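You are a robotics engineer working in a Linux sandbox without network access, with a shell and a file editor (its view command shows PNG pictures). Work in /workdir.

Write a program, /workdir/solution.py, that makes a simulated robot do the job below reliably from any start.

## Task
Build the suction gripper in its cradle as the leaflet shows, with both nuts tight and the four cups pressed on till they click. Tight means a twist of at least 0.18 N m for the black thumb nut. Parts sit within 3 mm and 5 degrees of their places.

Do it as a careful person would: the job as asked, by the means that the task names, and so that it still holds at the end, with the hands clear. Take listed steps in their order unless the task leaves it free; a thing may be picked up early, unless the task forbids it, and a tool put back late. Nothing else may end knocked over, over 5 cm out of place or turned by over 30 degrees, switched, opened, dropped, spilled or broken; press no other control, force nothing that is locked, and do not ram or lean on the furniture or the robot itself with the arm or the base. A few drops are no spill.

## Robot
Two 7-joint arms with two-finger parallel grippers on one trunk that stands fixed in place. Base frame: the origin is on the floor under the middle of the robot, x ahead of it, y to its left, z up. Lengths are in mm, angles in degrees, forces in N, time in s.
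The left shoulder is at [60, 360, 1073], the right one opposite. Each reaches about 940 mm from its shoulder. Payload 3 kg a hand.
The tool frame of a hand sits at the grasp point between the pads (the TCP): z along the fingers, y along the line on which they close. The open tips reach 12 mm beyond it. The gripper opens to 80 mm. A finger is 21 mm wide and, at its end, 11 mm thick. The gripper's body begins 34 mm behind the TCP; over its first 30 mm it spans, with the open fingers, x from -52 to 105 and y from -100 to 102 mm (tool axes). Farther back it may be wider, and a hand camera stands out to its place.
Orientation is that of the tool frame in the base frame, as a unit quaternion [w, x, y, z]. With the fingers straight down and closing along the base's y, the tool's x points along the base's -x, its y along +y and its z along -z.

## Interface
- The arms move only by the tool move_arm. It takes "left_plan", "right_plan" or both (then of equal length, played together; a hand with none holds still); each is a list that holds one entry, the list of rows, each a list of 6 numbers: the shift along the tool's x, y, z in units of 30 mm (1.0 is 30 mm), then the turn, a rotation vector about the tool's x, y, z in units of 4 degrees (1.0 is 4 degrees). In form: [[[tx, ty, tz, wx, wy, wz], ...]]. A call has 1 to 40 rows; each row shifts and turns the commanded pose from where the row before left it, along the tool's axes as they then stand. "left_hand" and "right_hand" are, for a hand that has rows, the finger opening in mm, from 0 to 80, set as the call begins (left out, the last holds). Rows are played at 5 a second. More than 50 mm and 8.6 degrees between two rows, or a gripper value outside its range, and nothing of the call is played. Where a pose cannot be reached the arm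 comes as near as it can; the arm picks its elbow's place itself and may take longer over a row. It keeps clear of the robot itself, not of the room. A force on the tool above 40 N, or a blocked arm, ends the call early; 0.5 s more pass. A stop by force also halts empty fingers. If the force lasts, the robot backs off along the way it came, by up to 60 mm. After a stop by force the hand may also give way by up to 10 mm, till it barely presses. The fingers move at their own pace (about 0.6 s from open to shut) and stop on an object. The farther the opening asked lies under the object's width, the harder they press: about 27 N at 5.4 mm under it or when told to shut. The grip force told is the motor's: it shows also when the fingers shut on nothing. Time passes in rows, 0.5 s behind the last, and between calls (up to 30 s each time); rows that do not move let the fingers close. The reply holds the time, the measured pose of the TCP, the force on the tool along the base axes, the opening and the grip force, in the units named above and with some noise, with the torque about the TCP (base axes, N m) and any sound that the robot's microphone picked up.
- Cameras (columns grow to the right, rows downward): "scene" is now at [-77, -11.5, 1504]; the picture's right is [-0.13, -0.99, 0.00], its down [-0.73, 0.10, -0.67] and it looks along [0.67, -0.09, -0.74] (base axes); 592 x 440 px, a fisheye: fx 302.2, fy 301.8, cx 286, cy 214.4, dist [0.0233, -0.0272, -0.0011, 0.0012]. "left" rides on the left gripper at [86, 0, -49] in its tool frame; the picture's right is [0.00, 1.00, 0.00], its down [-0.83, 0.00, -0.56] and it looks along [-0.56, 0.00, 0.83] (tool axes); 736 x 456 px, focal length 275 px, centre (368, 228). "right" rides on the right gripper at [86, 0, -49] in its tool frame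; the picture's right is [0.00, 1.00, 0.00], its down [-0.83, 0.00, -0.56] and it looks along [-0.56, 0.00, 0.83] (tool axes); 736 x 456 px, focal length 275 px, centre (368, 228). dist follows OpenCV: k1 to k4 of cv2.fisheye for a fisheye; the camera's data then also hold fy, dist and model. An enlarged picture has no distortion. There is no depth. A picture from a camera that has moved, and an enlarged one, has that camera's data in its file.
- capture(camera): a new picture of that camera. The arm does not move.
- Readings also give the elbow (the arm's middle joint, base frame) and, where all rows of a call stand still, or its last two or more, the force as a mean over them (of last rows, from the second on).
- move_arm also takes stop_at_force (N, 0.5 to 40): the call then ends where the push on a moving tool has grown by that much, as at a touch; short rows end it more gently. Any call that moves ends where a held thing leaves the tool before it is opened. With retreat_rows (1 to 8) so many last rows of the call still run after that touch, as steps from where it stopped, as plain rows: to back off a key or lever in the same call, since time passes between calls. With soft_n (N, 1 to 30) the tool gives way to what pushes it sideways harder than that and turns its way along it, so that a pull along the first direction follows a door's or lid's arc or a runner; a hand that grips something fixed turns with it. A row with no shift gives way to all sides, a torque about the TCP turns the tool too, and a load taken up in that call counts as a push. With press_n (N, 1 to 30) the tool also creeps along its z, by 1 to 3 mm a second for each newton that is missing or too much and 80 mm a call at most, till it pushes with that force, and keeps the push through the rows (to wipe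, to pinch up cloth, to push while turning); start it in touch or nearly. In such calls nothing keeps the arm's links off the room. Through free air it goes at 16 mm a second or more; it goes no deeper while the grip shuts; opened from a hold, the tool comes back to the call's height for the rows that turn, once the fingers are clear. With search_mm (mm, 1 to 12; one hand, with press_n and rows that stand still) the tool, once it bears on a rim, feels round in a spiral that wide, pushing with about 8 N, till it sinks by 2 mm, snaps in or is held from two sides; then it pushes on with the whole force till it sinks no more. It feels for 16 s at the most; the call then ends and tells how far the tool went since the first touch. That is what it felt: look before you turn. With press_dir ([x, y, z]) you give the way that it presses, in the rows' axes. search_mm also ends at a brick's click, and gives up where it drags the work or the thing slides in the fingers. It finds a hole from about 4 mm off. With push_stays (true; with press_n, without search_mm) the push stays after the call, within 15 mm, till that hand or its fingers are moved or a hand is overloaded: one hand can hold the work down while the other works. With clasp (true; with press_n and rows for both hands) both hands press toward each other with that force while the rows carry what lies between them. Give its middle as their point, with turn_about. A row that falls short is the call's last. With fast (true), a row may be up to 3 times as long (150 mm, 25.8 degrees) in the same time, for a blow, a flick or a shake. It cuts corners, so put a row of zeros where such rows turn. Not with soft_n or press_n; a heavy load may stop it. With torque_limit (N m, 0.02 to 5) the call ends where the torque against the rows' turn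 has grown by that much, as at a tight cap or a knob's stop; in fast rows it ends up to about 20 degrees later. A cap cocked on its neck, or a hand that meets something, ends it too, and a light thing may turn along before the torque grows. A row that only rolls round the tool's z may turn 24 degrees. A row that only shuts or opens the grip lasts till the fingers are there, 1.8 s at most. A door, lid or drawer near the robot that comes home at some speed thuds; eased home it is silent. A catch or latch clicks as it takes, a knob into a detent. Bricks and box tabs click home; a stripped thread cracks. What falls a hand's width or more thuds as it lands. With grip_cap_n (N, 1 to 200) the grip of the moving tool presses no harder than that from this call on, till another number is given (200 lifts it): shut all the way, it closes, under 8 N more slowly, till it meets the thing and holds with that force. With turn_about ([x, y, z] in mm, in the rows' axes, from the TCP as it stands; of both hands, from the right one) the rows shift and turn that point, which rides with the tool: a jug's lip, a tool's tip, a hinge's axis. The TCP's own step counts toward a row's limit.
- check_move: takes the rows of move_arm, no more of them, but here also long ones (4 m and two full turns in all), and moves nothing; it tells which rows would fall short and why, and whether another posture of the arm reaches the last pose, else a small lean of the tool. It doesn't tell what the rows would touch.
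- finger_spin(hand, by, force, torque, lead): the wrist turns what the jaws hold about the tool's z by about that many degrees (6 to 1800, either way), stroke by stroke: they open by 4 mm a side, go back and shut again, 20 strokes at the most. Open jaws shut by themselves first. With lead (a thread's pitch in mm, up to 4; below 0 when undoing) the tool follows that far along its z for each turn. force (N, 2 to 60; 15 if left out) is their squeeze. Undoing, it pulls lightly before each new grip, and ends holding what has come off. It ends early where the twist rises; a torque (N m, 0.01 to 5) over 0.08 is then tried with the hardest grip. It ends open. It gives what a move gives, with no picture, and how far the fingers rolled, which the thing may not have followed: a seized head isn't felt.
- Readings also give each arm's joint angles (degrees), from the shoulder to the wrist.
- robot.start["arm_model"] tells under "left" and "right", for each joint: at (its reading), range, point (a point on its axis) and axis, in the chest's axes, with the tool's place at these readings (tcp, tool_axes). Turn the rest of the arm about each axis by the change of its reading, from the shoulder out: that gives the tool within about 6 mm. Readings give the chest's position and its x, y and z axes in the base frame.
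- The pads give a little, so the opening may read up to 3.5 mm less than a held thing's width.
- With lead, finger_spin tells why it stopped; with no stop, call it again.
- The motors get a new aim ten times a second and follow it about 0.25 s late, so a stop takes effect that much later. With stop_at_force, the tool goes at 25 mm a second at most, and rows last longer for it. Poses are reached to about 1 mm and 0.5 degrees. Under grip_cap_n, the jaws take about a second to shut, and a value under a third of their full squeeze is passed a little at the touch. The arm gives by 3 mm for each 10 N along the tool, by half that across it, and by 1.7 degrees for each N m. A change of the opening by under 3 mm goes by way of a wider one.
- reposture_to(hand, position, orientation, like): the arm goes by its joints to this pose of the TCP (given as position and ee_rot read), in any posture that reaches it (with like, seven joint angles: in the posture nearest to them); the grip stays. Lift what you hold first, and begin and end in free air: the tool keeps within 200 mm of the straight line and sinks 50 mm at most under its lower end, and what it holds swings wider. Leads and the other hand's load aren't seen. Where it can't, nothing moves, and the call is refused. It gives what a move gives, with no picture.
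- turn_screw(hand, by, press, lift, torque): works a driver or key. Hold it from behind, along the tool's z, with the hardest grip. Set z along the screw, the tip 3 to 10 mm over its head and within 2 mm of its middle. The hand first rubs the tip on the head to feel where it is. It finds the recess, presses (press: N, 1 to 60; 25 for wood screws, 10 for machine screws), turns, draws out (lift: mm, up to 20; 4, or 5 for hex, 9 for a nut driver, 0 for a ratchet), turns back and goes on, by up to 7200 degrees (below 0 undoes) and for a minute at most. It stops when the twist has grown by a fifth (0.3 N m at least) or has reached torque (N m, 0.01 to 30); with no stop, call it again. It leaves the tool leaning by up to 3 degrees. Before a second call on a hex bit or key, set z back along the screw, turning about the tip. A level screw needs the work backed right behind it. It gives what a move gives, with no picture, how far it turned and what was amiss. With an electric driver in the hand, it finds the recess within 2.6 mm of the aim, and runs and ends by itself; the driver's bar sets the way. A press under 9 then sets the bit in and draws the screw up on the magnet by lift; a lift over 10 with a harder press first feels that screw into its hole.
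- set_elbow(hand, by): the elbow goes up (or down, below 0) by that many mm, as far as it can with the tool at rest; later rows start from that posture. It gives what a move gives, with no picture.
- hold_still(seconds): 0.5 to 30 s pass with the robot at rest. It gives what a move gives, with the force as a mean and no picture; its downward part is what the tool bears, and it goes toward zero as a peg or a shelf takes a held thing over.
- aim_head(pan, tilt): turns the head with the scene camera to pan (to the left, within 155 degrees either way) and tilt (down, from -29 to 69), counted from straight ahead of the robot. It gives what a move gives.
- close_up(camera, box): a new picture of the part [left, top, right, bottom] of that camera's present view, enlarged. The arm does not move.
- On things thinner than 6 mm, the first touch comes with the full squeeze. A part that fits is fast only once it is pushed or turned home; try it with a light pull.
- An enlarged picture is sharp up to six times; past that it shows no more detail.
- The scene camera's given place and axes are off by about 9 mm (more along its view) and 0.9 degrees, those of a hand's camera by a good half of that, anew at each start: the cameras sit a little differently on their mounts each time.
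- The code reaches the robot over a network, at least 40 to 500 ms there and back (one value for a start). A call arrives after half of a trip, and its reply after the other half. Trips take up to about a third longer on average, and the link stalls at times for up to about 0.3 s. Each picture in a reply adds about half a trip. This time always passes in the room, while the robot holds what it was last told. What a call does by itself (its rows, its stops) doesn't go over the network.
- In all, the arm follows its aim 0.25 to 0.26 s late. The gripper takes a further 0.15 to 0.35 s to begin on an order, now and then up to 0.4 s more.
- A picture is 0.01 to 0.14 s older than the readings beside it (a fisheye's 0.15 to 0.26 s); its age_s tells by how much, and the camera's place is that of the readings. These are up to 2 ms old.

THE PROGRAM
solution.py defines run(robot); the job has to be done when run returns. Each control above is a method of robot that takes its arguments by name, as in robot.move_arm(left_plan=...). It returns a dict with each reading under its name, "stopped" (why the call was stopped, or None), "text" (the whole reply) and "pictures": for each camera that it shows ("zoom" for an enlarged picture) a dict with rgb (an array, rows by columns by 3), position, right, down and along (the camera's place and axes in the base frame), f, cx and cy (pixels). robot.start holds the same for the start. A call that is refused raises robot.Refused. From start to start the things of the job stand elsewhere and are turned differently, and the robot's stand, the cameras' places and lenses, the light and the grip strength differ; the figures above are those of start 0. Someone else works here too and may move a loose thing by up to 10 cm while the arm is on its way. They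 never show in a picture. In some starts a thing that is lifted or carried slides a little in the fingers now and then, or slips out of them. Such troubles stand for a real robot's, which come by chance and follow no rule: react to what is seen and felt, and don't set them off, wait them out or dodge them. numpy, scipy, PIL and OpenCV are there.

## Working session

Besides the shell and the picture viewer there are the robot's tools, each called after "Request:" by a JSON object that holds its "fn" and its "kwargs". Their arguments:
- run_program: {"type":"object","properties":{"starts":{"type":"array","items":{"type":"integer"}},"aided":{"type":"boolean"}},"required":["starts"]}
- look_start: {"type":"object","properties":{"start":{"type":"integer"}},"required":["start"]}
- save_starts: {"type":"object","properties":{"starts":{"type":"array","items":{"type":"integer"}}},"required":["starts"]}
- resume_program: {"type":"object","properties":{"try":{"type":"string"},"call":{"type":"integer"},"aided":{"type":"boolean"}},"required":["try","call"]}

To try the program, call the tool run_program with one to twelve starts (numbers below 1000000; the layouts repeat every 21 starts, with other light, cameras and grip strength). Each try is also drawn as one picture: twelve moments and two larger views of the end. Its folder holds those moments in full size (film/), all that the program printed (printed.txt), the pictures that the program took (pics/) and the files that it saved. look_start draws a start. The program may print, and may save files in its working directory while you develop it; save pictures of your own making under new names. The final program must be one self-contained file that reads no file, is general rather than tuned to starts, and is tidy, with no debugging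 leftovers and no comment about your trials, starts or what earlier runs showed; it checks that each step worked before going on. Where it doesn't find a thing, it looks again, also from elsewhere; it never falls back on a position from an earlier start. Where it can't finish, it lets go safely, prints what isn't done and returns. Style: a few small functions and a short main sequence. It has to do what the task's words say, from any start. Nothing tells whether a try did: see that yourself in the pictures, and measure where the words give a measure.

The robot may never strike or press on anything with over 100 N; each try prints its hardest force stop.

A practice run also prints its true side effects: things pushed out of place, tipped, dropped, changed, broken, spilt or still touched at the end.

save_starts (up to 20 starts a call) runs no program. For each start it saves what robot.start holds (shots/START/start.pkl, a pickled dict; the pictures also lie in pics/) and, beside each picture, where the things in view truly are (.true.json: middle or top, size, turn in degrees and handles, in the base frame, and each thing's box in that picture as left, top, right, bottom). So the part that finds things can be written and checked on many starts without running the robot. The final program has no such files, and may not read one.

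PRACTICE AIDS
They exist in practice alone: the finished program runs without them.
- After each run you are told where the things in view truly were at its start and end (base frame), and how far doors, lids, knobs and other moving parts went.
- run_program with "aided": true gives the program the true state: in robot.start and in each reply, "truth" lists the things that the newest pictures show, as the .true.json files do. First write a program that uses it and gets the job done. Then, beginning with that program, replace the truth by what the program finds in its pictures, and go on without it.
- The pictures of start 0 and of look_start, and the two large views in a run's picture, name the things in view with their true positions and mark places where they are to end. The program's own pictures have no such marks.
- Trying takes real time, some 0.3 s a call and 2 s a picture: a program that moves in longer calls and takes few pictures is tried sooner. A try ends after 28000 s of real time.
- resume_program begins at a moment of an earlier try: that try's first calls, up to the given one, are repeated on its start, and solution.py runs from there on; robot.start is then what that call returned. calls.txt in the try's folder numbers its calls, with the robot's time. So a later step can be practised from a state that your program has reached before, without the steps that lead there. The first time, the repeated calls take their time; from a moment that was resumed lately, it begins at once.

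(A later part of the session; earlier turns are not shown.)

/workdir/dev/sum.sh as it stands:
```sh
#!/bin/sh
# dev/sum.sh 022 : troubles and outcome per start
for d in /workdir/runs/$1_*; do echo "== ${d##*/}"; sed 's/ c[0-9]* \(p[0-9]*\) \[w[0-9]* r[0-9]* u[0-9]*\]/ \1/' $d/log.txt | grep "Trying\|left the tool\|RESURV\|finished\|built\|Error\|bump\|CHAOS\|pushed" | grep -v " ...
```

Request:
{"fn": "run_program", "kwargs": {"starts": [44,45,46,47,48,49,50,51,52,53,54,55], "aided": true}}

```text
start 44: the program ran to its end; ended at 1548 s after 413 calls; force stops 0; side effects: none; picture: runs/022_start44/film.png
truly, at the start (base frame, mm): cup bar middle [643.0, 253.0, 760.0], turned -147.0 degrees; white sleeve middle [599.0, 43.0, 749.0], turned 121.0 degrees; white sleeve middle [785.0, 205.0, 757.0], turned -133.0 degrees; cup bar middle [649.0, -239.0, 760.0], turned -83.0 degrees; white sleeve middle [600.0, 194.0, 749.0], turned -91.0 degrees; white sleeve middle [828.0, 194.0, 757.0], turned 147.0 degrees; black thumb nut middle [620.0, 87.0, 748.0], turned -55.0 degrees; orange suction cup middle [561.0, -366.0, 756.0], turned 87.0 degrees; orange suction cup middle [561.0, -111.0, 756.0], turned -90.0 degrees; black thumb nut middle [718.0, -465.0, 748.0], turned 86.0 degrees; orange suction cup middle [842.0, -229.0, 756.0], turned -161.0 degrees; orange suction cup middle [675.0, -405.0, 756.0], turned 78.0 degrees; gripper beam middle [714.0, -59.0, 775.0], turned -90.0 degrees
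truly, at the end (base frame, mm): cup bar middle [715.0, 19.0, 804.0], turned -90.0 degrees; white sleeve middle [653.0, -136.0, 805.0], turned 16.0 degrees; white sleeve middle [775.0, 19.0, 805.0], turned -147.0 degrees; cup bar middle [713.0, -137.0, 804.0], turned -91.0 degrees; white sleeve middle [655.0, 19.0, 805.0], turned -106.0 degrees; white sleeve middle [773.0, -138.0, 805.0], turned 148.0 degrees; black thumb nut middle [714.0, 19.0, 804.0], turned -95.0 degrees; orange suction cup middle [655.0, 20.0, 830.0], turned 116.0 degrees; orange suction cup middle [653.0, -136.0, 830.0], turned -121.0 degrees; orange suction cup middle [775.0, 19.0, 830.0], turned 169.0 degrees; orange suction cup middle [773.0, -138.0, 830.0], turned 93.0 degrees
1542 c412 p134 [w1570 r1093 u147] The suction gripper is built.

start 45: the program ran to its end; ended at 1689 s after 448 calls; force stops 0; side effects: none; picture: runs/022_start45/film.png
truly, at the start (base frame, mm): cup bar middle [885.0, 334.0, 760.0], turned 170.0 degrees; white sleeve middle [587.0, 262.0, 749.0], turned -13.0 degrees; white sleeve middle [609.0, 152.0, 749.0], turned -53.0 degrees; cup bar middle [674.0, -163.0, 760.0], turned -85.0 degrees; white sleeve middle [655.0, 335.0, 749.0], turned 35.0 degrees; white sleeve middle [605.0, 93.0, 747.0], turned -86.0 degrees; black thumb nut middle [813.0, 156.0, 748.0], turned 20.0 degrees; orange suction cup middle [549.0, -228.0, 756.0], turned -177.0 degrees; orange suction cup middle [560.0, -18.0, 756.0], turned -123.0 degrees; black thumb nut middle [620.0, -255.0, 748.0], turned -123.0 degrees; orange suction cup middle [729.0, -280.0, 764.0], turned -51.0 degrees; orange suction cup middle [903.0, -218.0, 756.0], turned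 -37.0 degrees; gripper beam middle [714.0, 12.0, 775.0], turned -90.0 degrees
truly, at the end (base frame, mm): cup bar middle [713.0, 91.0, 804.0], turned 90.0 degrees; white sleeve middle [773.0, 91.0, 805.0], turned -13.0 degrees; white sleeve middle [774.0, -65.0, 805.0], turned -70.0 degrees; cup bar middle [714.0, -65.0, 804.0], turned -90.0 degrees; white sleeve middle [654.0, -65.0, 805.0], turned 5.0 degrees; white sleeve middle [653.0, 91.0, 805.0], turned -52.0 degrees; black thumb nut middle [713.0, 91.0, 804.0], turned 39.0 degrees; orange suction cup middle [653.0, 90.0, 830.0], turned -162.0 degrees; orange suction cup middle [654.0, -65.0, 830.0], turned -124.0 degrees; black thumb nut middle [714.0, -65.0, 804.0], turned -131.0 degrees; orange suction cup middle [774.0, -65.0, 830.0], turned -22.0 degrees; orange suction cup middle [773.0, 91.0, 830.0], turned -8.0 degrees
1683 c447 p142 [w1742 r1220 u172] The suction gripper is built.

start 46: the program ran to its end; ended at 1572 s after 392 calls; force stops 0; side effects: none; picture: runs/022_start46/film.png
truly, at the start (base frame, mm): cup bar middle [645.0, 264.0, 760.0], turned 51.0 degrees; white sleeve middle [781.0, 249.0, 757.0], turned -33.0 degrees; white sleeve middle [828.0, 123.0, 749.0], turned -93.0 degrees; cup bar middle [647.0, -177.0, 760.0], turned -97.0 degrees; white sleeve middle [559.0, 269.0, 749.0], turned -131.0 degrees; white sleeve middle [709.0, 370.0, 749.0], turned -103.0 degrees; black thumb nut middle [646.0, 163.0, 748.0], turned 5.0 degrees; orange suction cup middle [860.0, -152.0, 756.0], turned -53.0 degrees; orange suction cup middle [580.0, -60.0, 756.0], turned 158.0 degrees; black thumb nut middle [793.0, -382.0, 748.0], turned 105.0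 degrees; orange suction cup middle [740.0, -247.0, 764.0], turned -72.0 degrees; orange suction cup middle [653.0, -359.0, 756.0], turned -1.0 degrees; gripper beam middle [714.0, 12.0, 775.0], turned -90.0 degrees
truly, at the end (base frame, mm): cup bar middle [714.0, 90.0, 804.0], turned 89.0 degrees; white sleeve middle [654.0, -65.0, 805.0], turned -124.0 degrees; white sleeve middle [774.0, 89.0, 805.0], turned -147.0 degrees; cup bar middle [714.0, -66.0, 804.0], turned -90.0 degrees; white sleeve middle [654.0, 91.0, 805.0], turned -145.0 degrees; white sleeve middle [774.0, -67.0, 805.0], turned -119.0 degrees; black thumb nut middle [714.0, 90.0, 804.0], turned -52.0 degrees; orange suction cup middle [774.0, 89.0, 830.0], turned 7.0 degrees; orange suction cup middle [654.0, -66.0, 830.0], turned 113.0 degrees; black thumb nut middle [713.0, -66.0, 804.0], turned 107.0 degrees; orange suction cup middle [774.0, -67.0, 830.0], turned -73.0 degrees; orange suction cup middle [654.0, 90.0, 830.0], turned 29.0 degrees
1565 c391 p127 [w1623 r1141 u139] The suction gripper is built.

start 47: the program ran to its end; ended at 1656 s after 433 calls; force stops 0; side effects: none; picture: runs/022_start47/film.png
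truly, at the start (base frame, mm): cup bar middle [657.0, 191.0, 760.0], turned -112.0 degrees; white sleeve middle [903.0, 151.0, 749.0], turned 5.0 degrees; white sleeve middle [764.0, 128.0, 749.0], turned 57.0 degrees; cup bar middle [631.0, -182.0, 760.0], turned -162.0 degrees; white sleeve middle [612.0, -48.0, 749.0], turned -132.0 degrees; white sleeve middle [847.0, 343.0, 749.0], turned -110.0 degrees; black thumb nut middle [639.0, 345.0, 748.0], turned 103.0 degrees; orange suction cup middle [753.0, -227.0, 756.0], turned 92.0 degrees; orange suction cup middle [926.0, -397.0, 756.0], turned -138.0 degrees; black thumb nut middle [691.0, -437.0, 748.0], turned 27.0 degrees; orange suction cup middle [895.0, -197.0, 756.0], turned 89.0 degrees; orange suction cup middle [705.0, -363.0, 756.0], turned 133.0 degrees; gripper beam middle [749.0, -23.0, 775.0], turned -90.0 degrees
truly, at the end (base frame, mm): cup bar middle [750.0, 55.0, 804.0], turned -91.0 degrees; white sleeve middle [688.0, -99.0, 805.0], turned 103.0 degrees; white sleeve middle [810.0, 55.0, 805.0], turned 119.0 degrees; cup bar middle [748.0, -101.0, 804.0], turned 89.0 degrees; white sleeve middle [691.0, 55.0, 805.0], turned -131.0 degrees; white sleeve middle [808.0, -102.0, 805.0], turned 173.0 degrees; black thumb nut middle [750.0, 55.0, 804.0], turned 50.0 degrees; orange suction cup middle [688.0, -100.0, 830.0], turned 77.0 degrees; orange suction cup middle [810.0, 55.0, 830.0], turned -108.0 degrees; black thumb nut middle [749.0, -101.0, 804.0], turned 16.0 degrees; orange suction cup middle [690.0, 56.0, 830.0], turned 150.0 degrees; orange suction cup middle [808.0, -102.0, 830.0], turned 148.0 degrees
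1650 c432 p136 [w1695 r1206 u152] The suction gripper is built.

start 48: the program ran to its end; ended at 1662 s after 435 calls; force stops 0; side effects: none; picture: runs/022_start48/film.png
truly, at the start (base frame, mm): cup bar middle [663.0, 247.0, 760.0], turned 45.0 degrees; white sleeve middle [847.0, 167.0, 747.0], turned -63.0 degrees; white sleeve middle [612.0, 225.0, 749.0], turned -86.0 degrees; cup bar middle [666.0, -143.0, 760.0], turned -99.0 degrees; white sleeve middle [677.0, 146.0, 757.0], turned 157.0 degrees; white sleeve middle [762.0, 406.0, 749.0], turned -35.0 degrees; black thumb nut middle [610.0, -53.0, 748.0], turned 125.0 degrees; orange suction cup middle [757.0, -378.0, 756.0], turned -177.0 degrees; orange suction cup middle [819.0, -224.0, 764.0], turned 93.0 degrees; black thumb nut middle [631.0, 184.0, 748.0], turned -44.0 degrees; orange suction cup middle [650.0, -264.0, 756.0], turned -121.0 degrees; orange suction cup middle [663.0, -346.0, 756.0], turned 68.0 degrees; gripper beam middle [749.0, 47.0, 775.0], turned -90.0 degrees
truly, at the end (base frame, mm): cup bar middle [750.0, 126.0, 804.0], turned 89.0 degrees; white sleeve middle [809.0, -30.0, 805.0], turned 114.0 degrees; white sleeve middle [689.0, 127.0, 805.0], turned -84.0 degrees; cup bar middle [750.0, -30.0, 804.0], turned -90.0 degrees; white sleeve middle [810.0, 126.0, 805.0], turned 156.0 degrees; white sleeve middle [690.0, -30.0, 805.0], turned -64.0 degrees; black thumb nut middle [749.0, -30.0, 804.0], turned 129.0 degrees; orange suction cup middle [810.0, 125.0, 830.0], turned -133.0 degrees; orange suction cup middle [690.0, -30.0, 830.0], turned 109.0 degrees; black thumb nut middle [750.0, 126.0, 804.0], turned -72.0 degrees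; orange suction cup middle [690.0, 127.0, 830.0], turned -105.0 degrees; orange suction cup middle [810.0, -31.0, 830.0], turned 52.0 degrees
1656 c434 p136 [w1725 r1216 u159] The suction gripper is built.

start 49: the program ran to its end; ended at 1707 s after 450 calls; force stops 0; side effects: none; picture: runs/022_start49/film.png
truly, at the start (base frame, mm): cup bar middle [677.0, 146.0, 760.0], turned 169.0 degrees; white sleeve middle [827.0, 235.0, 749.0], turned 94.0 degrees; white sleeve middle [827.0, 43.0, 749.0], turned 124.0 degrees; cup bar middle [684.0, -304.0, 760.0], turned -90.0 degrees; white sleeve middle [563.0, -93.0, 749.0], turned -71.0 degrees; white sleeve middle [875.0, 71.0, 749.0], turned -78.0 degrees; black thumb nut middle [744.0, 32.0, 748.0], turned 77.0 degrees; orange suction cup middle [623.0, -493.0, 756.0], turned -33.0 degrees; orange suction cup middle [834.0, -258.0, 756.0], turned -35.0 degrees; black thumb nut middle [651.0, -411.0, 748.0], turned 127.0 degrees; orange suction cup middle [921.0, -493.0, 756.0], turned -93.0 degrees; orange suction cup middle [860.0, -410.0, 753.0], turned 87.0 degrees; gripper beam middle [714.0, -129.0, 775.0], turned -90.0 degrees
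truly, at the end (base frame, mm): cup bar middle [713.0, -51.0, 804.0], turned -90.0 degrees; white sleeve middle [773.0, -51.0, 805.0], turned 122.0 degrees; white sleeve middle [774.0, -205.0, 805.0], turned 82.0 degrees; cup bar middle [714.0, -206.0, 804.0], turned 92.0 degrees; white sleeve middle [653.0, -51.0, 805.0], turned -55.0 degrees; white sleeve middle [654.0, -208.0, 805.0], turned 71.0 degrees; black thumb nut middle [713.0, -50.0, 804.0], turned 52.0 degrees; orange suction cup middle [654.0, -208.0, 830.0], turned -2.0 degrees; orange suction cup middle [774.0, -205.0, 830.0], turned 26.0 degrees; orange suction cup middle [773.0, -51.0, 830.0], turned -32.0 degrees; orange suction cup middle [653.0, -51.0, 830.0], turned 140.0 degrees
1702 c449 p140 [w1754 r1236 u174] The suction gripper is built.

start 50: the program ran to its end; ended at 1577 s after 412 calls; force stops 0; side effects: none; picture: runs/022_start50/film.png
truly, at the start (base frame, mm): cup bar middle [621.0, 141.0, 760.0], turned 140.0 degrees; white sleeve middle [615.0, 44.0, 749.0], turned 31.0 degrees; white sleeve middle [848.0, 317.0, 749.0], turned 128.0 degrees; cup bar middle [623.0, -246.0, 760.0], turned -109.0 degrees; white sleeve middle [724.0, 108.0, 749.0], turned -158.0 degrees; white sleeve middle [571.0, 173.0, 749.0], turned 83.0 degrees; black thumb nut middle [641.0, 275.0, 748.0], turned 82.0 degrees; orange suction cup middle [602.0, -401.0, 756.0], turned -20.0 degrees; orange suction cup middle [816.0, -213.0, 756.0], turned 88.0 degrees; black thumb nut middle [919.0, -389.0, 748.0], turned 13.0 degrees; orange suction cup middle [743.0, -440.0, 756.0], turned -98.0 degrees; orange suction cup middle [878.0, -258.0, 756.0], turned -35.0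 degrees; gripper beam middle [714.0, -59.0, 775.0], turned -90.0 degrees
truly, at the end (base frame, mm): cup bar middle [713.0, 19.0, 804.0], turned 91.0 degrees; white sleeve middle [774.0, -137.0, 805.0], turned -12.0 degrees; white sleeve middle [772.0, 20.0, 805.0], turned 128.0 degrees; cup bar middle [714.0, -137.0, 804.0], turned -90.0 degrees; white sleeve middle [653.0, 18.0, 805.0], turned 171.0 degrees; white sleeve middle [654.0, -137.0, 805.0], turned 53.0 degrees; black thumb nut middle [713.0, 19.0, 804.0], turned 34.0 degrees; orange suction cup middle [654.0, -137.0, 830.0], turned -5.0 degrees; orange suction cup middle [774.0, -137.0, 830.0], turned 57.0 degrees; black thumb nut middle [714.0, -137.0, 804.0], turned 31.0 degrees; orange suction cup middle [653.0, 18.0, 830.0], turned -68.0 degrees; orange suction cup middle [773.0, 20.0, 830.0], turned 10.0 degrees
1571 c411 p136 [w1655 r1146 u150] The suction gripper is built.

start 51: the program ran to its end; ended at 1476 s after 394 calls; force stops 0; side effects: none; picture: runs/022_start51/film.png
truly, at the start (base frame, mm): cup bar middle [616.0, 369.0, 760.0], turned -130.0 degrees; white sleeve middle [814.0, 200.0, 749.0], turned -32.0 degrees; white sleeve middle [711.0, 445.0, 749.0], turned 119.0 degrees; cup bar middle [582.0, -139.0, 760.0], turned 177.0 degrees; white sleeve middle [661.0, 187.0, 749.0], turned 179.0 degrees; white sleeve middle [567.0, 102.0, 749.0], turned 171.0 degrees; black thumb nut middle [871.0, 339.0, 748.0], turned -152.0 degrees; orange suction cup middle [679.0, -328.0, 756.0], turned -111.0 degrees; orange suction cup middle [786.0, -243.0, 764.0], turned 85.0 degrees; black thumb nut middle [604.0, -306.0, 748.0], turned -30.0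 degrees; orange suction cup middle [899.0, -276.0, 756.0], turned 95.0 degrees; orange suction cup middle [717.0, -444.0, 756.0], turned -44.0 degrees; gripper beam middle [714.0, 12.0, 775.0], turned -90.0 degrees
truly, at the end (base frame, mm): cup bar middle [713.0, 91.0, 804.0], turned -89.0 degrees; white sleeve middle [774.0, -65.0, 805.0], turned 0.0 degrees; white sleeve middle [773.0, 92.0, 805.0], turned 103.0 degrees; cup bar middle [714.0, -65.0, 804.0], turned 90.0 degrees; white sleeve middle [653.0, 91.0, 805.0], turned 165.0 degrees; white sleeve middle [654.0, -65.0, 805.0], turned 140.0 degrees; black thumb nut middle [713.0, 91.0, 804.0], turned 106.0 degrees; orange suction cup middle [654.0, -65.0, 830.0], turned -81.0 degrees; orange suction cup middle [774.0, -65.0, 830.0], turned 100.0 degrees; black thumb nut middle [714.0, -65.0, 804.0], turned -40.0 degrees; orange suction cup middle [773.0, 92.0, 830.0], turned 124.0 degrees; orange suction cup middle [653.0, 90.0, 830.0], turned -13.0 degrees
1470 c393 p127 [w1561 r1096 u133] The suction gripper is built.

start 52: the program ran to its end; ended at 1565 s after 416 calls; force stops 0; side effects: none; picture: runs/022_start52/film.png
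truly, at the start (base frame, mm): cup bar middle [608.0, 235.0, 760.0], turned 25.0 degrees; white sleeve middle [925.0, 287.0, 749.0], turned 115.0 degrees; white sleeve middle [679.0, 339.0, 749.0], turned -105.0 degrees; cup bar middle [639.0, -223.0, 760.0], turned 175.0 degrees; white sleeve middle [595.0, 131.0, 749.0], turned -146.0 degrees; white sleeve middle [728.0, 204.0, 749.0], turned 159.0 degrees; black thumb nut middle [760.0, 394.0, 748.0], turned 23.0 degrees; orange suction cup middle [564.0, -116.0, 756.0], turned 99.0 degrees; orange suction cup middle [919.0, -226.0, 756.0], turned 1.0 degrees; black thumb nut middle [557.0, -38.0, 748.0], turned 64.0 degrees; orange suction cup middle [832.0, -426.0, 756.0], turned -179.0 degrees; orange suction cup middle [556.0, -295.0, 756.0], turned -160.0 degrees; gripper beam middle [714.0, 12.0, 775.0], turned -90.0 degrees
truly, at the end (base frame, mm): cup bar middle [714.0, 90.0, 804.0], turned 90.0 degrees; white sleeve middle [773.0, -65.0, 805.0], turned -127.0 degrees; white sleeve middle [654.0, 90.0, 805.0], turned -166.0 degrees; cup bar middle [714.0, -66.0, 804.0], turned 91.0 degrees; white sleeve middle [654.0, -66.0, 805.0], turned -162.0 degrees; white sleeve middle [773.0, 90.0, 805.0], turned -157.0 degrees; black thumb nut middle [714.0, 90.0, 804.0], turned -29.0 degrees; orange suction cup middle [654.0, -67.0, 830.0], turned 99.0 degrees; orange suction cup middle [654.0, 90.0, 830.0], turned 63.0 degrees; black thumb nut middle [713.0, -66.0, 804.0], turned -6.0 degrees; orange suction cup middle [774.0, 90.0, 830.0], turned -179.0 degrees; orange suction cup middle [774.0, -65.0, 830.0], turned -160.0 degrees
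1559 c415 p131 [w1660 r1149 u156] The suction gripper is built.

start 53: the program ran to its end; ended at 1566 s after 417 calls; force stops 0; side effects: none; picture: runs/022_start53/film.png
truly, at the start (base frame, mm): cup bar middle [666.0, 160.0, 760.0], turned 59.0 degrees; white sleeve middle [667.0, 297.0, 749.0], turned 121.0 degrees; white sleeve middle [894.0, 298.0, 749.0], turned 155.0 degrees; cup bar middle [625.0, -219.0, 760.0], turned 107.0 degrees; white sleeve middle [590.0, 43.0, 749.0], turned -60.0 degrees; white sleeve middle [672.0, 244.0, 749.0], turned -14.0 degrees; black thumb nut middle [553.0, 14.0, 748.0], turned 78.0 degrees; orange suction cup middle [754.0, -236.0, 756.0], turned 7.0 degrees; orange suction cup middle [900.0, -371.0, 756.0], turned -49.0 degrees; black thumb nut middle [848.0, -247.0, 748.0], turned 48.0 degrees; orange suction cup middle [648.0, -387.0, 756.0], turned -126.0 degrees; orange suction cup middle [714.0, -446.0, 756.0], turned 147.0 degrees; gripper beam middle [714.0, -59.0, 775.0], turned -90.0 degrees
truly, at the end (base frame, mm): cup bar middle [714.0, 19.0, 804.0], turned 89.0 degrees; white sleeve middle [654.0, -136.0, 805.0], turned 74.0 degrees; white sleeve middle [774.0, 18.0, 805.0], turned 124.0 degrees; cup bar middle [713.0, -137.0, 804.0], turned 89.0 degrees; white sleeve middle [773.0, -137.0, 805.0], turned -121.0 degrees; white sleeve middle [654.0, 20.0, 805.0], turned -30.0 degrees; black thumb nut middle [714.0, 19.0, 804.0], turned 83.0 degrees; orange suction cup middle [773.0, -138.0, 830.0], turned -9.0 degrees; orange suction cup middle [774.0, 18.0, 830.0], turned 26.0 degrees; black thumb nut middle [713.0, -137.0, 804.0], turned 38.0 degrees; orange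 suction cup middle [653.0, -136.0, 830.0], turned -111.0 degrees; orange suction cup middle [654.0, 20.0, 830.0], turned -164.0 degrees
1560 c416 p136 [w1631 r1136 u149] The suction gripper is built.

start 54: the program ran to its end; ended at 1742 s after 434 calls; force stops 0; side effects: none; picture: runs/022_start54/film.png
truly, at the start (base frame, mm): cup bar middle [655.0, 440.0, 760.0], turned 31.0 degrees; white sleeve middle [549.0, 227.0, 749.0], turned -67.0 degrees; white sleeve middle [612.0, 176.0, 749.0], turned 164.0 degrees; cup bar middle [741.0, -113.0, 760.0], turned -72.0 degrees; white sleeve middle [781.0, 370.0, 757.0], turned -75.0 degrees; white sleeve middle [718.0, 241.0, 749.0], turned 18.0 degrees; black thumb nut middle [622.0, 270.0, 748.0], turned 117.0 degrees; orange suction cup middle [931.0, -205.0, 756.0], turned 126.0 degrees; orange suction cup middle [586.0, -58.0, 756.0], turned 172.0 degrees; black thumb nut middle [607.0, -207.0, 748.0], turned -84.0 degrees; orange suction cup middle [883.0, -122.0, 756.0], turned 49.0 degrees; orange suction cup middle [599.0, -301.0, 756.0], turned 75.0 degrees; gripper beam middle [714.0, 83.0, 775.0], turned -90.0 degrees
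truly, at the end (base frame, mm): cup bar middle [714.0, 161.0, 804.0], turned 90.0 degrees; white sleeve middle [654.0, 161.0, 805.0], turned -68.0 degrees; white sleeve middle [773.0, 4.0, 805.0], turned 148.0 degrees; cup bar middle [713.0, 5.0, 804.0], turned -92.0 degrees; white sleeve middle [654.0, 8.0, 805.0], turned -158.0 degrees; white sleeve middle [774.0, 162.0, 805.0], turned 49.0 degrees; black thumb nut middle [714.0, 161.0, 804.0], turned 95.0 degrees; orange suction cup middle [773.0, 4.0, 830.0], turned 37.0 degrees; orange suction cup middle [653.0, 7.0, 830.0], turned 173.0 degrees; black thumb nut middle [713.0, 5.0, 804.0], turned -86.0 degrees; orange suction cup middle [774.0, 161.0, 830.0], turned 138.0 degrees; orange suction cup middle [654.0, 161.0, 830.0], turned 124.0 degrees
1736 c433 p136 [w1701 r1221 u146] The suction gripper is built.

start 55: the program ran to its end; ended at 1726 s after 456 calls; force stops 0; side effects: none; picture: runs/022_start55/film.png
truly, at the start (base frame, mm): cup bar middle [641.0, 86.0, 760.0], turned -78.0 degrees; white sleeve middle [715.0, 336.0, 749.0], turned -65.0 degrees; white sleeve middle [598.0, 240.0, 749.0], turned -162.0 degrees; cup bar middle [723.0, -248.0, 760.0], turned -65.0 degrees; white sleeve middle [556.0, -15.0, 749.0], turned -48.0 degrees; white sleeve middle [913.0, 118.0, 749.0], turned -141.0 degrees; black thumb nut middle [675.0, 220.0, 748.0], turned 20.0 degrees; orange suction cup middle [608.0, -343.0, 756.0], turned -64.0 degrees; orange suction cup middle [863.0, -250.0, 756.0], turned 42.0 degrees; black thumb nut middle [579.0, -102.0, 748.0], turned 155.0 degrees; orange suction cup middle [668.0, -481.0, 756.0], turned 71.0 degrees; orange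 suction cup middle [842.0, -468.0, 756.0], turned -165.0 degrees; gripper beam middle [714.0, -59.0, 775.0], turned -90.0 degrees
truly, at the end (base frame, mm): cup bar middle [714.0, 20.0, 804.0], turned -90.0 degrees; white sleeve middle [773.0, -135.0, 805.0], turned -108.0 degrees; white sleeve middle [654.0, -135.0, 805.0], turned -163.0 degrees; cup bar middle [714.0, -136.0, 804.0], turned 90.0 degrees; white sleeve middle [654.0, 20.0, 805.0], turned -35.0 degrees; white sleeve middle [774.0, 21.0, 805.0], turned -51.0 degrees; black thumb nut middle [713.0, 20.0, 804.0], turned -21.0 degrees; orange suction cup middle [654.0, -136.0, 830.0], turned -49.0 degrees; orange suction cup middle [774.0, 20.0, 830.0], turned 87.0 degrees; black thumb nut middle [714.0, -136.0, 804.0], turned 73.0 degrees; orange suction cup middle [774.0, -136.0, 830.0], turned 101.0 degrees; orange suction cup middle [654.0, 19.0, 830.0], turned -119.0 degrees
1720 c455 p145 [w1817 r1255 u195] The suction gripper is built.
```

```bash
cd /workdir; wc -l dev/src/*; dev/sum.sh 022
```

```text
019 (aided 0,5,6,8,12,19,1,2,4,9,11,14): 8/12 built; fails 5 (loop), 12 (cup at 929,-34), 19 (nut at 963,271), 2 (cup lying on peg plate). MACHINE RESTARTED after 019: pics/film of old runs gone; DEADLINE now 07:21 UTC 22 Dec
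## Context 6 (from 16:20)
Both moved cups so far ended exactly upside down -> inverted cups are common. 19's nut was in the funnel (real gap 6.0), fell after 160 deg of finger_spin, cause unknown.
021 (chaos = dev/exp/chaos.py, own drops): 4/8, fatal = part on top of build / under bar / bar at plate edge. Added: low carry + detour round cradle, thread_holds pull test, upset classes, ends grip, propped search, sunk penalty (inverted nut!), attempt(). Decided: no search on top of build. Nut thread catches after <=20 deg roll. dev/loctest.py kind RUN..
  117 dev/src/10_base.py
  177 dev/src/15_parts.py
   34 dev/src/20_view.py
  217 dev/src/25_see.py
   85 dev/src/28_bench.py
  198 dev/src/30_hand.py
  158 dev/src/40_plan.py
  128 dev/src/50_look.py
  290 dev/src/60_steps.py
 1404 total
== 022_start44
1183 p100 the sleeve has been moved.
1542 p134 The suction gripper is built.
== 022_start45
 680 p78 the thumb nut did not go onto its pin.
1335 p110   pushed [ 0.79 -0.24  0.86] [-3.70 1.60 4.90]
1683 p142 The suction gripper is built.
== 022_start46
1146 p89   pushed [0.17 0.56 0.26] [0.10 -0.20 0.90]
1565 p127 The suction gripper is built.
== 022_start47
1650 p136 The suction gripper is built.
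== 022_start48
1518 p125   pushed [1.22 0.14 0.57] [-0.60 -0.70 3.10]
1656 p136 The suction gripper is built.
== 022_start49
1684 p138   pushed [ 0.26 -0.36  0.38] [1.00 1.40 1.90]
1702 p140 The suction gripper is built.
== 022_start50
 404 p53    ! stopped in row 32 (right hand): the held thing left the tool
1222 p102 the sleeve has been moved.
1571 p136 The suction gripper is built.
== 022_start51
1203 p101   pushed [ 0.08 -0.6   0.73] [-0.80 -0.50 0.50]
1264 p107   pushed [-0.03 -0.2   1.16] [-2.20 -0.90 5.10]
1470 p127 The suction gripper is built.
== 022_start52
1388 p117   pushed [-0.34  1.16 10.07] [0.00 -0.10 0.70]
1540 p129   pushed [-0.    0.67  0.02] [0.10 3.00 4.60]
1559 p131 The suction gripper is built.
== 022_start53
 504 p64    ! stopped in row 14 (left hand): the held thing left the tool
1560 p136 The suction gripper is built.
== 022_start54
1736 p136 The suction gripper is built.
== 022_start55
1218 p97   pushed [0.63 0.14 0.12] [0.30 0.10 3.10]
1251 p102 the sleeve has been moved.
1505 p125   pushed [-0.1  -0.4   0.52] [-5.50 -3.80 6.00]
1640 p137   pushed [-0.94  0.46 -0.02] [-0.70 1.40 3.90]
1720 p145 The suction gripper is built.
```

```bash
cd /workdir; cat dev/src/10_base.py dev/src/15_parts.py dev/src/20_view.py
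```

```text
"""Build the suction gripper in its cradle: bars, thumb nuts, sleeves, cups.

The hand cameras are calibrated on the cradle's screws. Parts are found by colour and
measured by fitting their outlines. Each one is taken with a grip that keeps the hand
clear of everything else, measured again in the fingers and felt onto its pin. A part
that lies over, or that no hand can bring to its place in one go, is first stood on bare wood.
"""
from collections import namedtuple
from itertools import islice, product

import cv2
import numpy as np
from scipy.linalg import block_diag
from scipy.ndimage import distance_transform_edt, maximum_filter
from scipy.optimize import least_squares
from scipy.sparse.csgraph import shortest_path
from scipy.spatial.transform import Rotation

TABLE = 740.0                       # height of the bench top
UP = np.array([0.0, 0.0, 1.0])
DOWN = np.diag([-1.0, 1.0, -1.0])   # fingers straight down, camera toward the robot


class Failed(Exception):
    """A step did not work, and may be tried again."""


class GaveUp(Exception):
    """The job can't be finished."""


# ---------------------------------------------------------------- geometry

def rotation(vector):
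    return Rotation.from_rotvec(vector, degrees=True).as_matrix()


def turn(axis, degrees):
    return rotation(np.multiply.outer(degrees, np.eye(3)["xyz".index(axis)]))


def unit(v):
    return v / np.maximum(np.linalg.norm(v, axis=-1, keepdims=True), 1e-9)


def swing(a, b):
    """The rotation vector of the shortest turn from the direction a to b."""
    axis = np.cross(a, b)
    return unit(axis) * np.degrees(np.arctan2(np.linalg.norm(axis), a @ b))


def bearing(v):
    return np.degrees(np.arctan2(v[..., 1], v[..., 0]))


def tilt(direction):
    return np.degrees(np.arccos(np.clip(direction[..., 2], -1, 1)))


def ramp(value, low, high):
    return np.clip((value - low) / (high - low), 0, 1)


def grid(*axes):
    return np.stack(np.meshgrid(*axes, indexing="ij"), -1).astype(float)


def slab(*ranges, spacing=7):
    """Points that fill a box."""
    return grid(*(np.linspace(a, b, int(np.ceil((b - a) / spacing)) + 1) for a, b in ranges)).reshape(-1, 3)


def column(x, y, radius, low, high):
    """The corners of an upright post."""
    a = np.linspace(0, 2 * np.pi, 12, endpoint=False)
    return np.vstack([np.c_[x + radius * np.cos(a), y + radius * np.sin(a), z + 0 * a] for z in (low, high)])


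def line(a, b, spacing):
    """Points along a line, and the stretch that each stands for."""
    count = int(np.linalg.norm(b - a) / spacing) + 1
    return a + np.outer((np.arange(count) + 0.5) / count, b - a), np.tile((b - a) / count, (count, 1))


class Pose(namedtuple("Pose", "p R")):
    """A place and axes, or a row of them; a @ b chains two poses."""

    def __matmul__(self, other):
        return Pose(self.p + (self.R @ other.p[..., None])[..., 0], self.R @ other.R)

    def inverse(self):
        return Pose(-self.R.T @ self.p, self.R.T)

    def apply(self, points):
        return np.asarray(points, float) @ self.R.T + self.p

    def spread(self, points):
        """The points, as they lie at each of a row of poses."""
        return points @ self.R.swapaxes(1, 2) + self.p[:, None]

    def pick(self, index):
        return Pose(self.p[index], self.R[index])

    def raised(self, by):
        return Pose(self.p + np.multiply.outer(by, UP), self.R)

    def way_to(self, other):
        """The shift and the rotation vector that lead to another pose, in base axes."""
        turned = Rotation.from_matrix(other.R @ self.R.swapaxes(-1, -2)).as_rotvec(degrees=True)
        return np.concatenate([other.p - self.p, turned], -1)

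    def moved(self, way):
        return Pose(self.p + way[:3], rotation(way[3:]) @ self.R)


def pose(x, y, z, yaw=0.0):
    return Pose(np.array([x, y, z], float), turn("z", yaw))


# ---------------------------------------------------------------- the parts

class Lathe:
    """A solid of revolution about z, from its outer and inner (radius, height) profiles."""

    def __init__(self, outer, inner, holes=(), x=0.0):
        self.outer, self.inner, self.centre = np.array(outer, float), np.array(inner, float), np.array([x, 0, 0])
        self.rings = [*outer, *holes]

    def contains(self, points):
        r, z = np.hypot(points[..., 0] - self.centre[0], points[..., 1]), points[..., 2]
        outer = np.interp(z, self.outer[:, 1], self.outer[:, 0], left=0, right=0)
        return (r < outer - 0.25) & (r > np.interp(z, self.inner[:, 1], self.inner[:, 0]) + 0.1)

    def edges(self, eye):
        """Points on the rings and on the outline of the walls, with the stretch that each stands for."""
        eye = eye - self.centre
        for r, z in self.rings:
            a = np.linspace(0, 2 * np.pi, int(16 + 2 * r), endpoint=False)
            yield (np.c_[r * np.cos(a), r * np.sin(a), z + 0 * a] + self.centre,
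                   np.c_[-np.sin(a), np.cos(a), 0 * a] * max(r * a[1], 1.5))
        for (r0, z0), (r1, z1) in zip(self.outer, self.outer[1:]):
            c = (r0 + (r1 - r0) / (z1 - z0) * (eye[2] - z0)) / (np.hypot(eye[0], eye[1]) + 1e-9)
            for a in np.arctan2(eye[1], eye[0]) + np.arccos(c) * np.array([-1, 1]) if abs(c) < 1 else ():
                ends = np.array([[r * np.cos(a), r * np.sin(a), z] for r, z in ((r0, z0), (r1, z1))])
                yield line(*(ends + self.centre), 1.5)


class Block:
    """A box that stands on the origin."""

    def __init__(self, *size):
        self.half = np.array(size) / 2

    def contains(self, points):
        return (np.abs(points - self.half * UP) < self.half - 0.2).all(-1)

    def edges(self, eye):
        corners = (grid(*[(-1, 1)] * 3).reshape(-1, 3) + UP) * self.half
        for i, k in product(range(8), (1, 2, 4)):
            if not i & k:
                yield line(corners[i], corners[i + k], 4)


class Shape:
    """A thing made of solids, with its origin in the middle of its underside."""

    def __init__(self, pieces):
        self.pieces = pieces
        self.hulls = [np.vstack([points for points, _ in piece.edges(1e4 * UP)]) for piece in pieces]
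        self.points = np.vstack(self.hulls)
        self.height = self.points[:, 2].max()
        self.middle = self.height / 2 * UP
        self.radius = np.linalg.norm(self.points - self.middle, axis=1).max()

    def crosses(self, points, rays, steps):
        """Whether the ray from each point passes through the thing, in its own axes."""
        sight = points[:, None] + rays[:, None] * steps[:, None]
        return np.any([piece.contains(sight).any(1) for piece in self.pieces], 0)

    def outline(self, where, view, pieces=None):
        """The edge points that the camera sees, the directions across them and their lengths."""
        eye = where.inverse().apply(view.camera.p)
        points, stretches = map(np.vstack, zip(*(e for piece in self.pieces[:pieces] for e in piece.edges(eye))))
        rays = unit(eye - points)
        across = np.cross(rays, stretches)
        length = np.linalg.norm(across, axis=1)
        seen = ~self.crosses(points, rays, np.geomspace(0.6, 40, 30)) & (length > 0.3)
        return where.apply(points[seen]), unit(across[seen]) @ where.R.T, length[seen]


def stud(height):
    return Lathe([(3, 0), (3, height - 1), (2, height)], [(-1, 0)])


def stem(low, high, x=0.0):
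    return Lathe([(4, low), (4, high - 2), (2.6, high)], [(-1, 0)], x=x)


Grip = namedtuple("Grip", "pose width")     # where the pads take a part, and how wide it is there


class Kind(Shape):
    """A kind of part.

    colour: a measure of red, green and blue, relative to the bench's, and the range in which it tells the part
    rests: the tilts at which it can lie; symmetry: the turn about its axis after which it is the same
    grips: the first is the one by which it goes onto its pin; lean: how far the fingers may lean then
    seats: its places in the cradle; pin: what stands above such a place
    """

    def __init__(self, name, pieces, colour, rests, symmetry, grips, lean, seats, pin):
        super().__init__(pieces)
        self.name, self.colour, self.rests, self.seats, self.pin = name, colour, rests, seats, Shape([pin])
        self.grips, self.width, self.lean = grips, grips[0].width, lean
        self.ends = Grip(Pose(self.hulls[0][:, 2].max() / 2 * UP, turn("x", 90)), self.hulls[0][:, 2].max())
        self.spins = Pose(np.zeros(3), turn("z", np.arange(0, 360, symmetry)))

    def likeness(self, colours, wood):
        """How much these colours are the part's: 0 and 1 are the ends of the telling range."""
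        measure, low, high = self.colour
        return (measure(*np.moveaxis((colours + 3) / wood, -1, 0)) - low) / (high - low)

    def fallen(self, R):
        """How far the part, turned by R, is from standing upright; a sleeve stands on either end."""
        angle = tilt(R[..., 2])
        return np.minimum(angle, 180 - angle) if self is SLEEVE else angle

    def upset(self, R):
        """The quarter turns that it takes to stand it up."""
        return np.digitize(self.fallen(R), (35, 125))

    def resting(self, R, x, y, floor):
        """The part turned by R, with its middle over x, y and its lowest point on the floor."""
        place = (np.array([x, y, 0]) - R @ self.middle) * (1, 1, 0)
        return Pose(place, R).raised(floor - (R[..., 2, :] @ self.points.T).min(-1))

    def released(self, where):
        """The pose in which it comes to rest on the bench when it is let go there."""
        axis = where.R[:, 2]
        rest = turn("z", bearing(axis)) @ turn("y", min(self.rests, key=lambda rest: abs(rest - tilt(axis)))) @ UP
        return self.resting(rotation(swing(axis, rest)) @ where.R, *where.apply(self.middle)[:2], TABLE)


class Part:
    """A part of some kind, where it was seen and how well."""
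    SURE, MEASURED = 0.5, 1.0

    def __init__(self, kind, where, score=SURE):
        self.kind, self.pose, self.score, self.handy = kind, where, score, False
        self.middle, self.points = where.apply(kind.middle), where.apply(kind.points)
        self.tilt, self.upset = kind.fallen(where.R), kind.upset(where.R)

    def covers(self, other):
        return np.linalg.norm((self.points - other.middle)[:, :2], axis=1).min() < 0.4 * other.kind.width + 3


# The cradle with the beam, from its middle on the bench.
PLATE = np.array([84.0, 115.0, 8.0])
SCREWS = np.array([(x, y, 8.9) for x in (-74.5, 74.5) for y in (-104.5, 104.5)] + [(0, -13, 44.6), (0, 13, 44.6)])
STUDS = [(0, -78), (0, 78)]
STEMS = [(x, y) for x in (-60, 60) for _, y in STUDS]
FIXTURES = ([slab((-15, 15), (-97, 97), (33, 49)), column(0, 0, 38, 8, 16), column(0, 0, 22, 8, 35)]
            + [column(x, y, 9, 8, 44) for x, y in STEMS] + [column(x, y, 4, 44, 64) for x, y in STUDS]
            + [slab((-24, 24), (y - 7, y + 7), (8, 42)) for y in (-47, 47)])
AROUND = grid((-100, -60, 0, 60, 100), (-135, -78, 78, 135), [0]).reshape(-1, 3)
# The plates on which a part may stand: the cradle's, and the two with pegs that are screwed on beside it.
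PLATES = [grid((x - a, x + a), (y - b, y + b), [PLATE[2]]).reshape(-1, 3)
          for x, y, a, b in ((0, 0, *PLATE[:2]), (80, 260, 50, 50), (70, -280, 60, 60))]
PEGS = [column(x + i * a, y + j * a, 3.5, 8, 17)
        for x, y, a in ((80, 260, 30), (70, -280, 38)) for i, j in product((-1, 1), repeat=2)]

BAR = Kind("cup bar",
           pieces=[Block(150, 22, 12), Lathe([(4, 11.9), (4, 12)], [(5, 0)]), stem(12, 40, -60), stem(12, 40, 60)],
           colour=(lambda r, g, b: np.log(b / r), 0.8, 1.15), rests=(0, 90, 104), symmetry=180,
           grips=[Grip(pose(0, 0, 15), 22), Grip(pose(60, 0, 30, -90), 8), Grip(pose(60, 0, 30, 90), 8)], lean=10,
           seats=[(*xy, 44) for xy in STUDS], pin=stud(19))
NUT = Kind("thumb nut",
           pieces=[Lathe([(7.5, 0), (7.5, 6.7), (13.5, 6.8), (13.1, 17)], [(3.3, 0)], [(3.3, 0), (3.3, 17)])],
           colour=(lambda r, g, b: -np.log(np.maximum(r, b * 0.7)), 0.55, 1.3), rests=(0, 45, 90, 180), symmetry=15,
           grips=[Grip(pose(0, 0, 17), 27), Grip(Pose(2 * UP, DOWN), 27)], lean=0,
           seats=[(*xy, 56) for xy in STUDS], pin=stud(7))
SLEEVE = Kind("sleeve",
              pieces=[Lathe([(8, 0), (8, 18)], [(4.5, 0)], [(4.5, 0), (4.5, 18)])],
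              colour=(lambda r, g, b: 0.45 - np.abs(np.log(b / r) - 0.45) + np.log(np.minimum(r / 0.8, 1)), 0.05, 0.25),
              rests=(0, 90, 180), symmetry=15,
              grips=[Grip(pose(0, 0, 15), 16), Grip(Pose(3 * UP, DOWN), 16)], lean=20,
              seats=[(*xy, 56) for xy in STEMS], pin=stem(0, 28))
CUP = Kind("cup",
           pieces=[Lathe([(9, 0), (9, 12.5), (13.5, 17), (10, 21.2), (19, 30.5), (19, 31.5)],
                         [(4, 0), (4, 10), (2.5, 22), (17, 31.5)], [(4, 0), (2.5, 22)])],
           colour=(lambda r, g, b: np.log(r / g), 0.35, 0.65), rests=(0, 70, 180), symmetry=15,
           grips=[Grip(pose(0, 0, 27), 38), Grip(Pose(9 * UP, DOWN), 27)], lean=20,
           seats=[(*xy, 74) for xy in STEMS], pin=stem(0, 10))
KINDS = (BAR, NUT, SLEEVE, CUP)     # in the leaflet's order

# ---------------------------------------------------------------- pictures

def camera_pose(picture):
    axes = np.array([picture["right"], picture["down"], picture["along"]]).T
    return Pose(np.array(picture["position"]), Rotation.from_matrix(axes).as_matrix())


class View:
    """A picture, with its camera's pose corrected by the error of the mount."""

    def __init__(self, picture, given, mount):
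        self.image = picture["rgb"].astype(np.float32)
        self.f, self.centre = picture["f"], np.array([picture["cx"], picture["cy"]]) - 0.5
        self.given = given
        self.remount(mount)

    def remount(self, mount):
        self.camera = self.given @ Pose(mount[:3], rotation(mount[3:]))

    def pixels(self, points):
        q = self.camera.inverse().apply(points)
        return q[..., :2] / np.maximum(q[..., 2:], 1.0) * self.f + self.centre

    def sample(self, points):
        """The colours at a 2-D array of points in the room; nan where the picture tells nothing."""
        uv = self.pixels(points).astype(np.float32)
        return cv2.remap(self.image, uv[..., 0], uv[..., 1], cv2.INTER_LINEAR, borderValue=(np.nan,) * 3)

    def blank(self, points):
        """Leave out the part of the picture that these points span."""
        hull = cv2.convexHull(np.rint(self.pixels(points)).astype(np.int32))
        cv2.fillConvexPoly(self.image, hull, (np.nan,) * 3)
```

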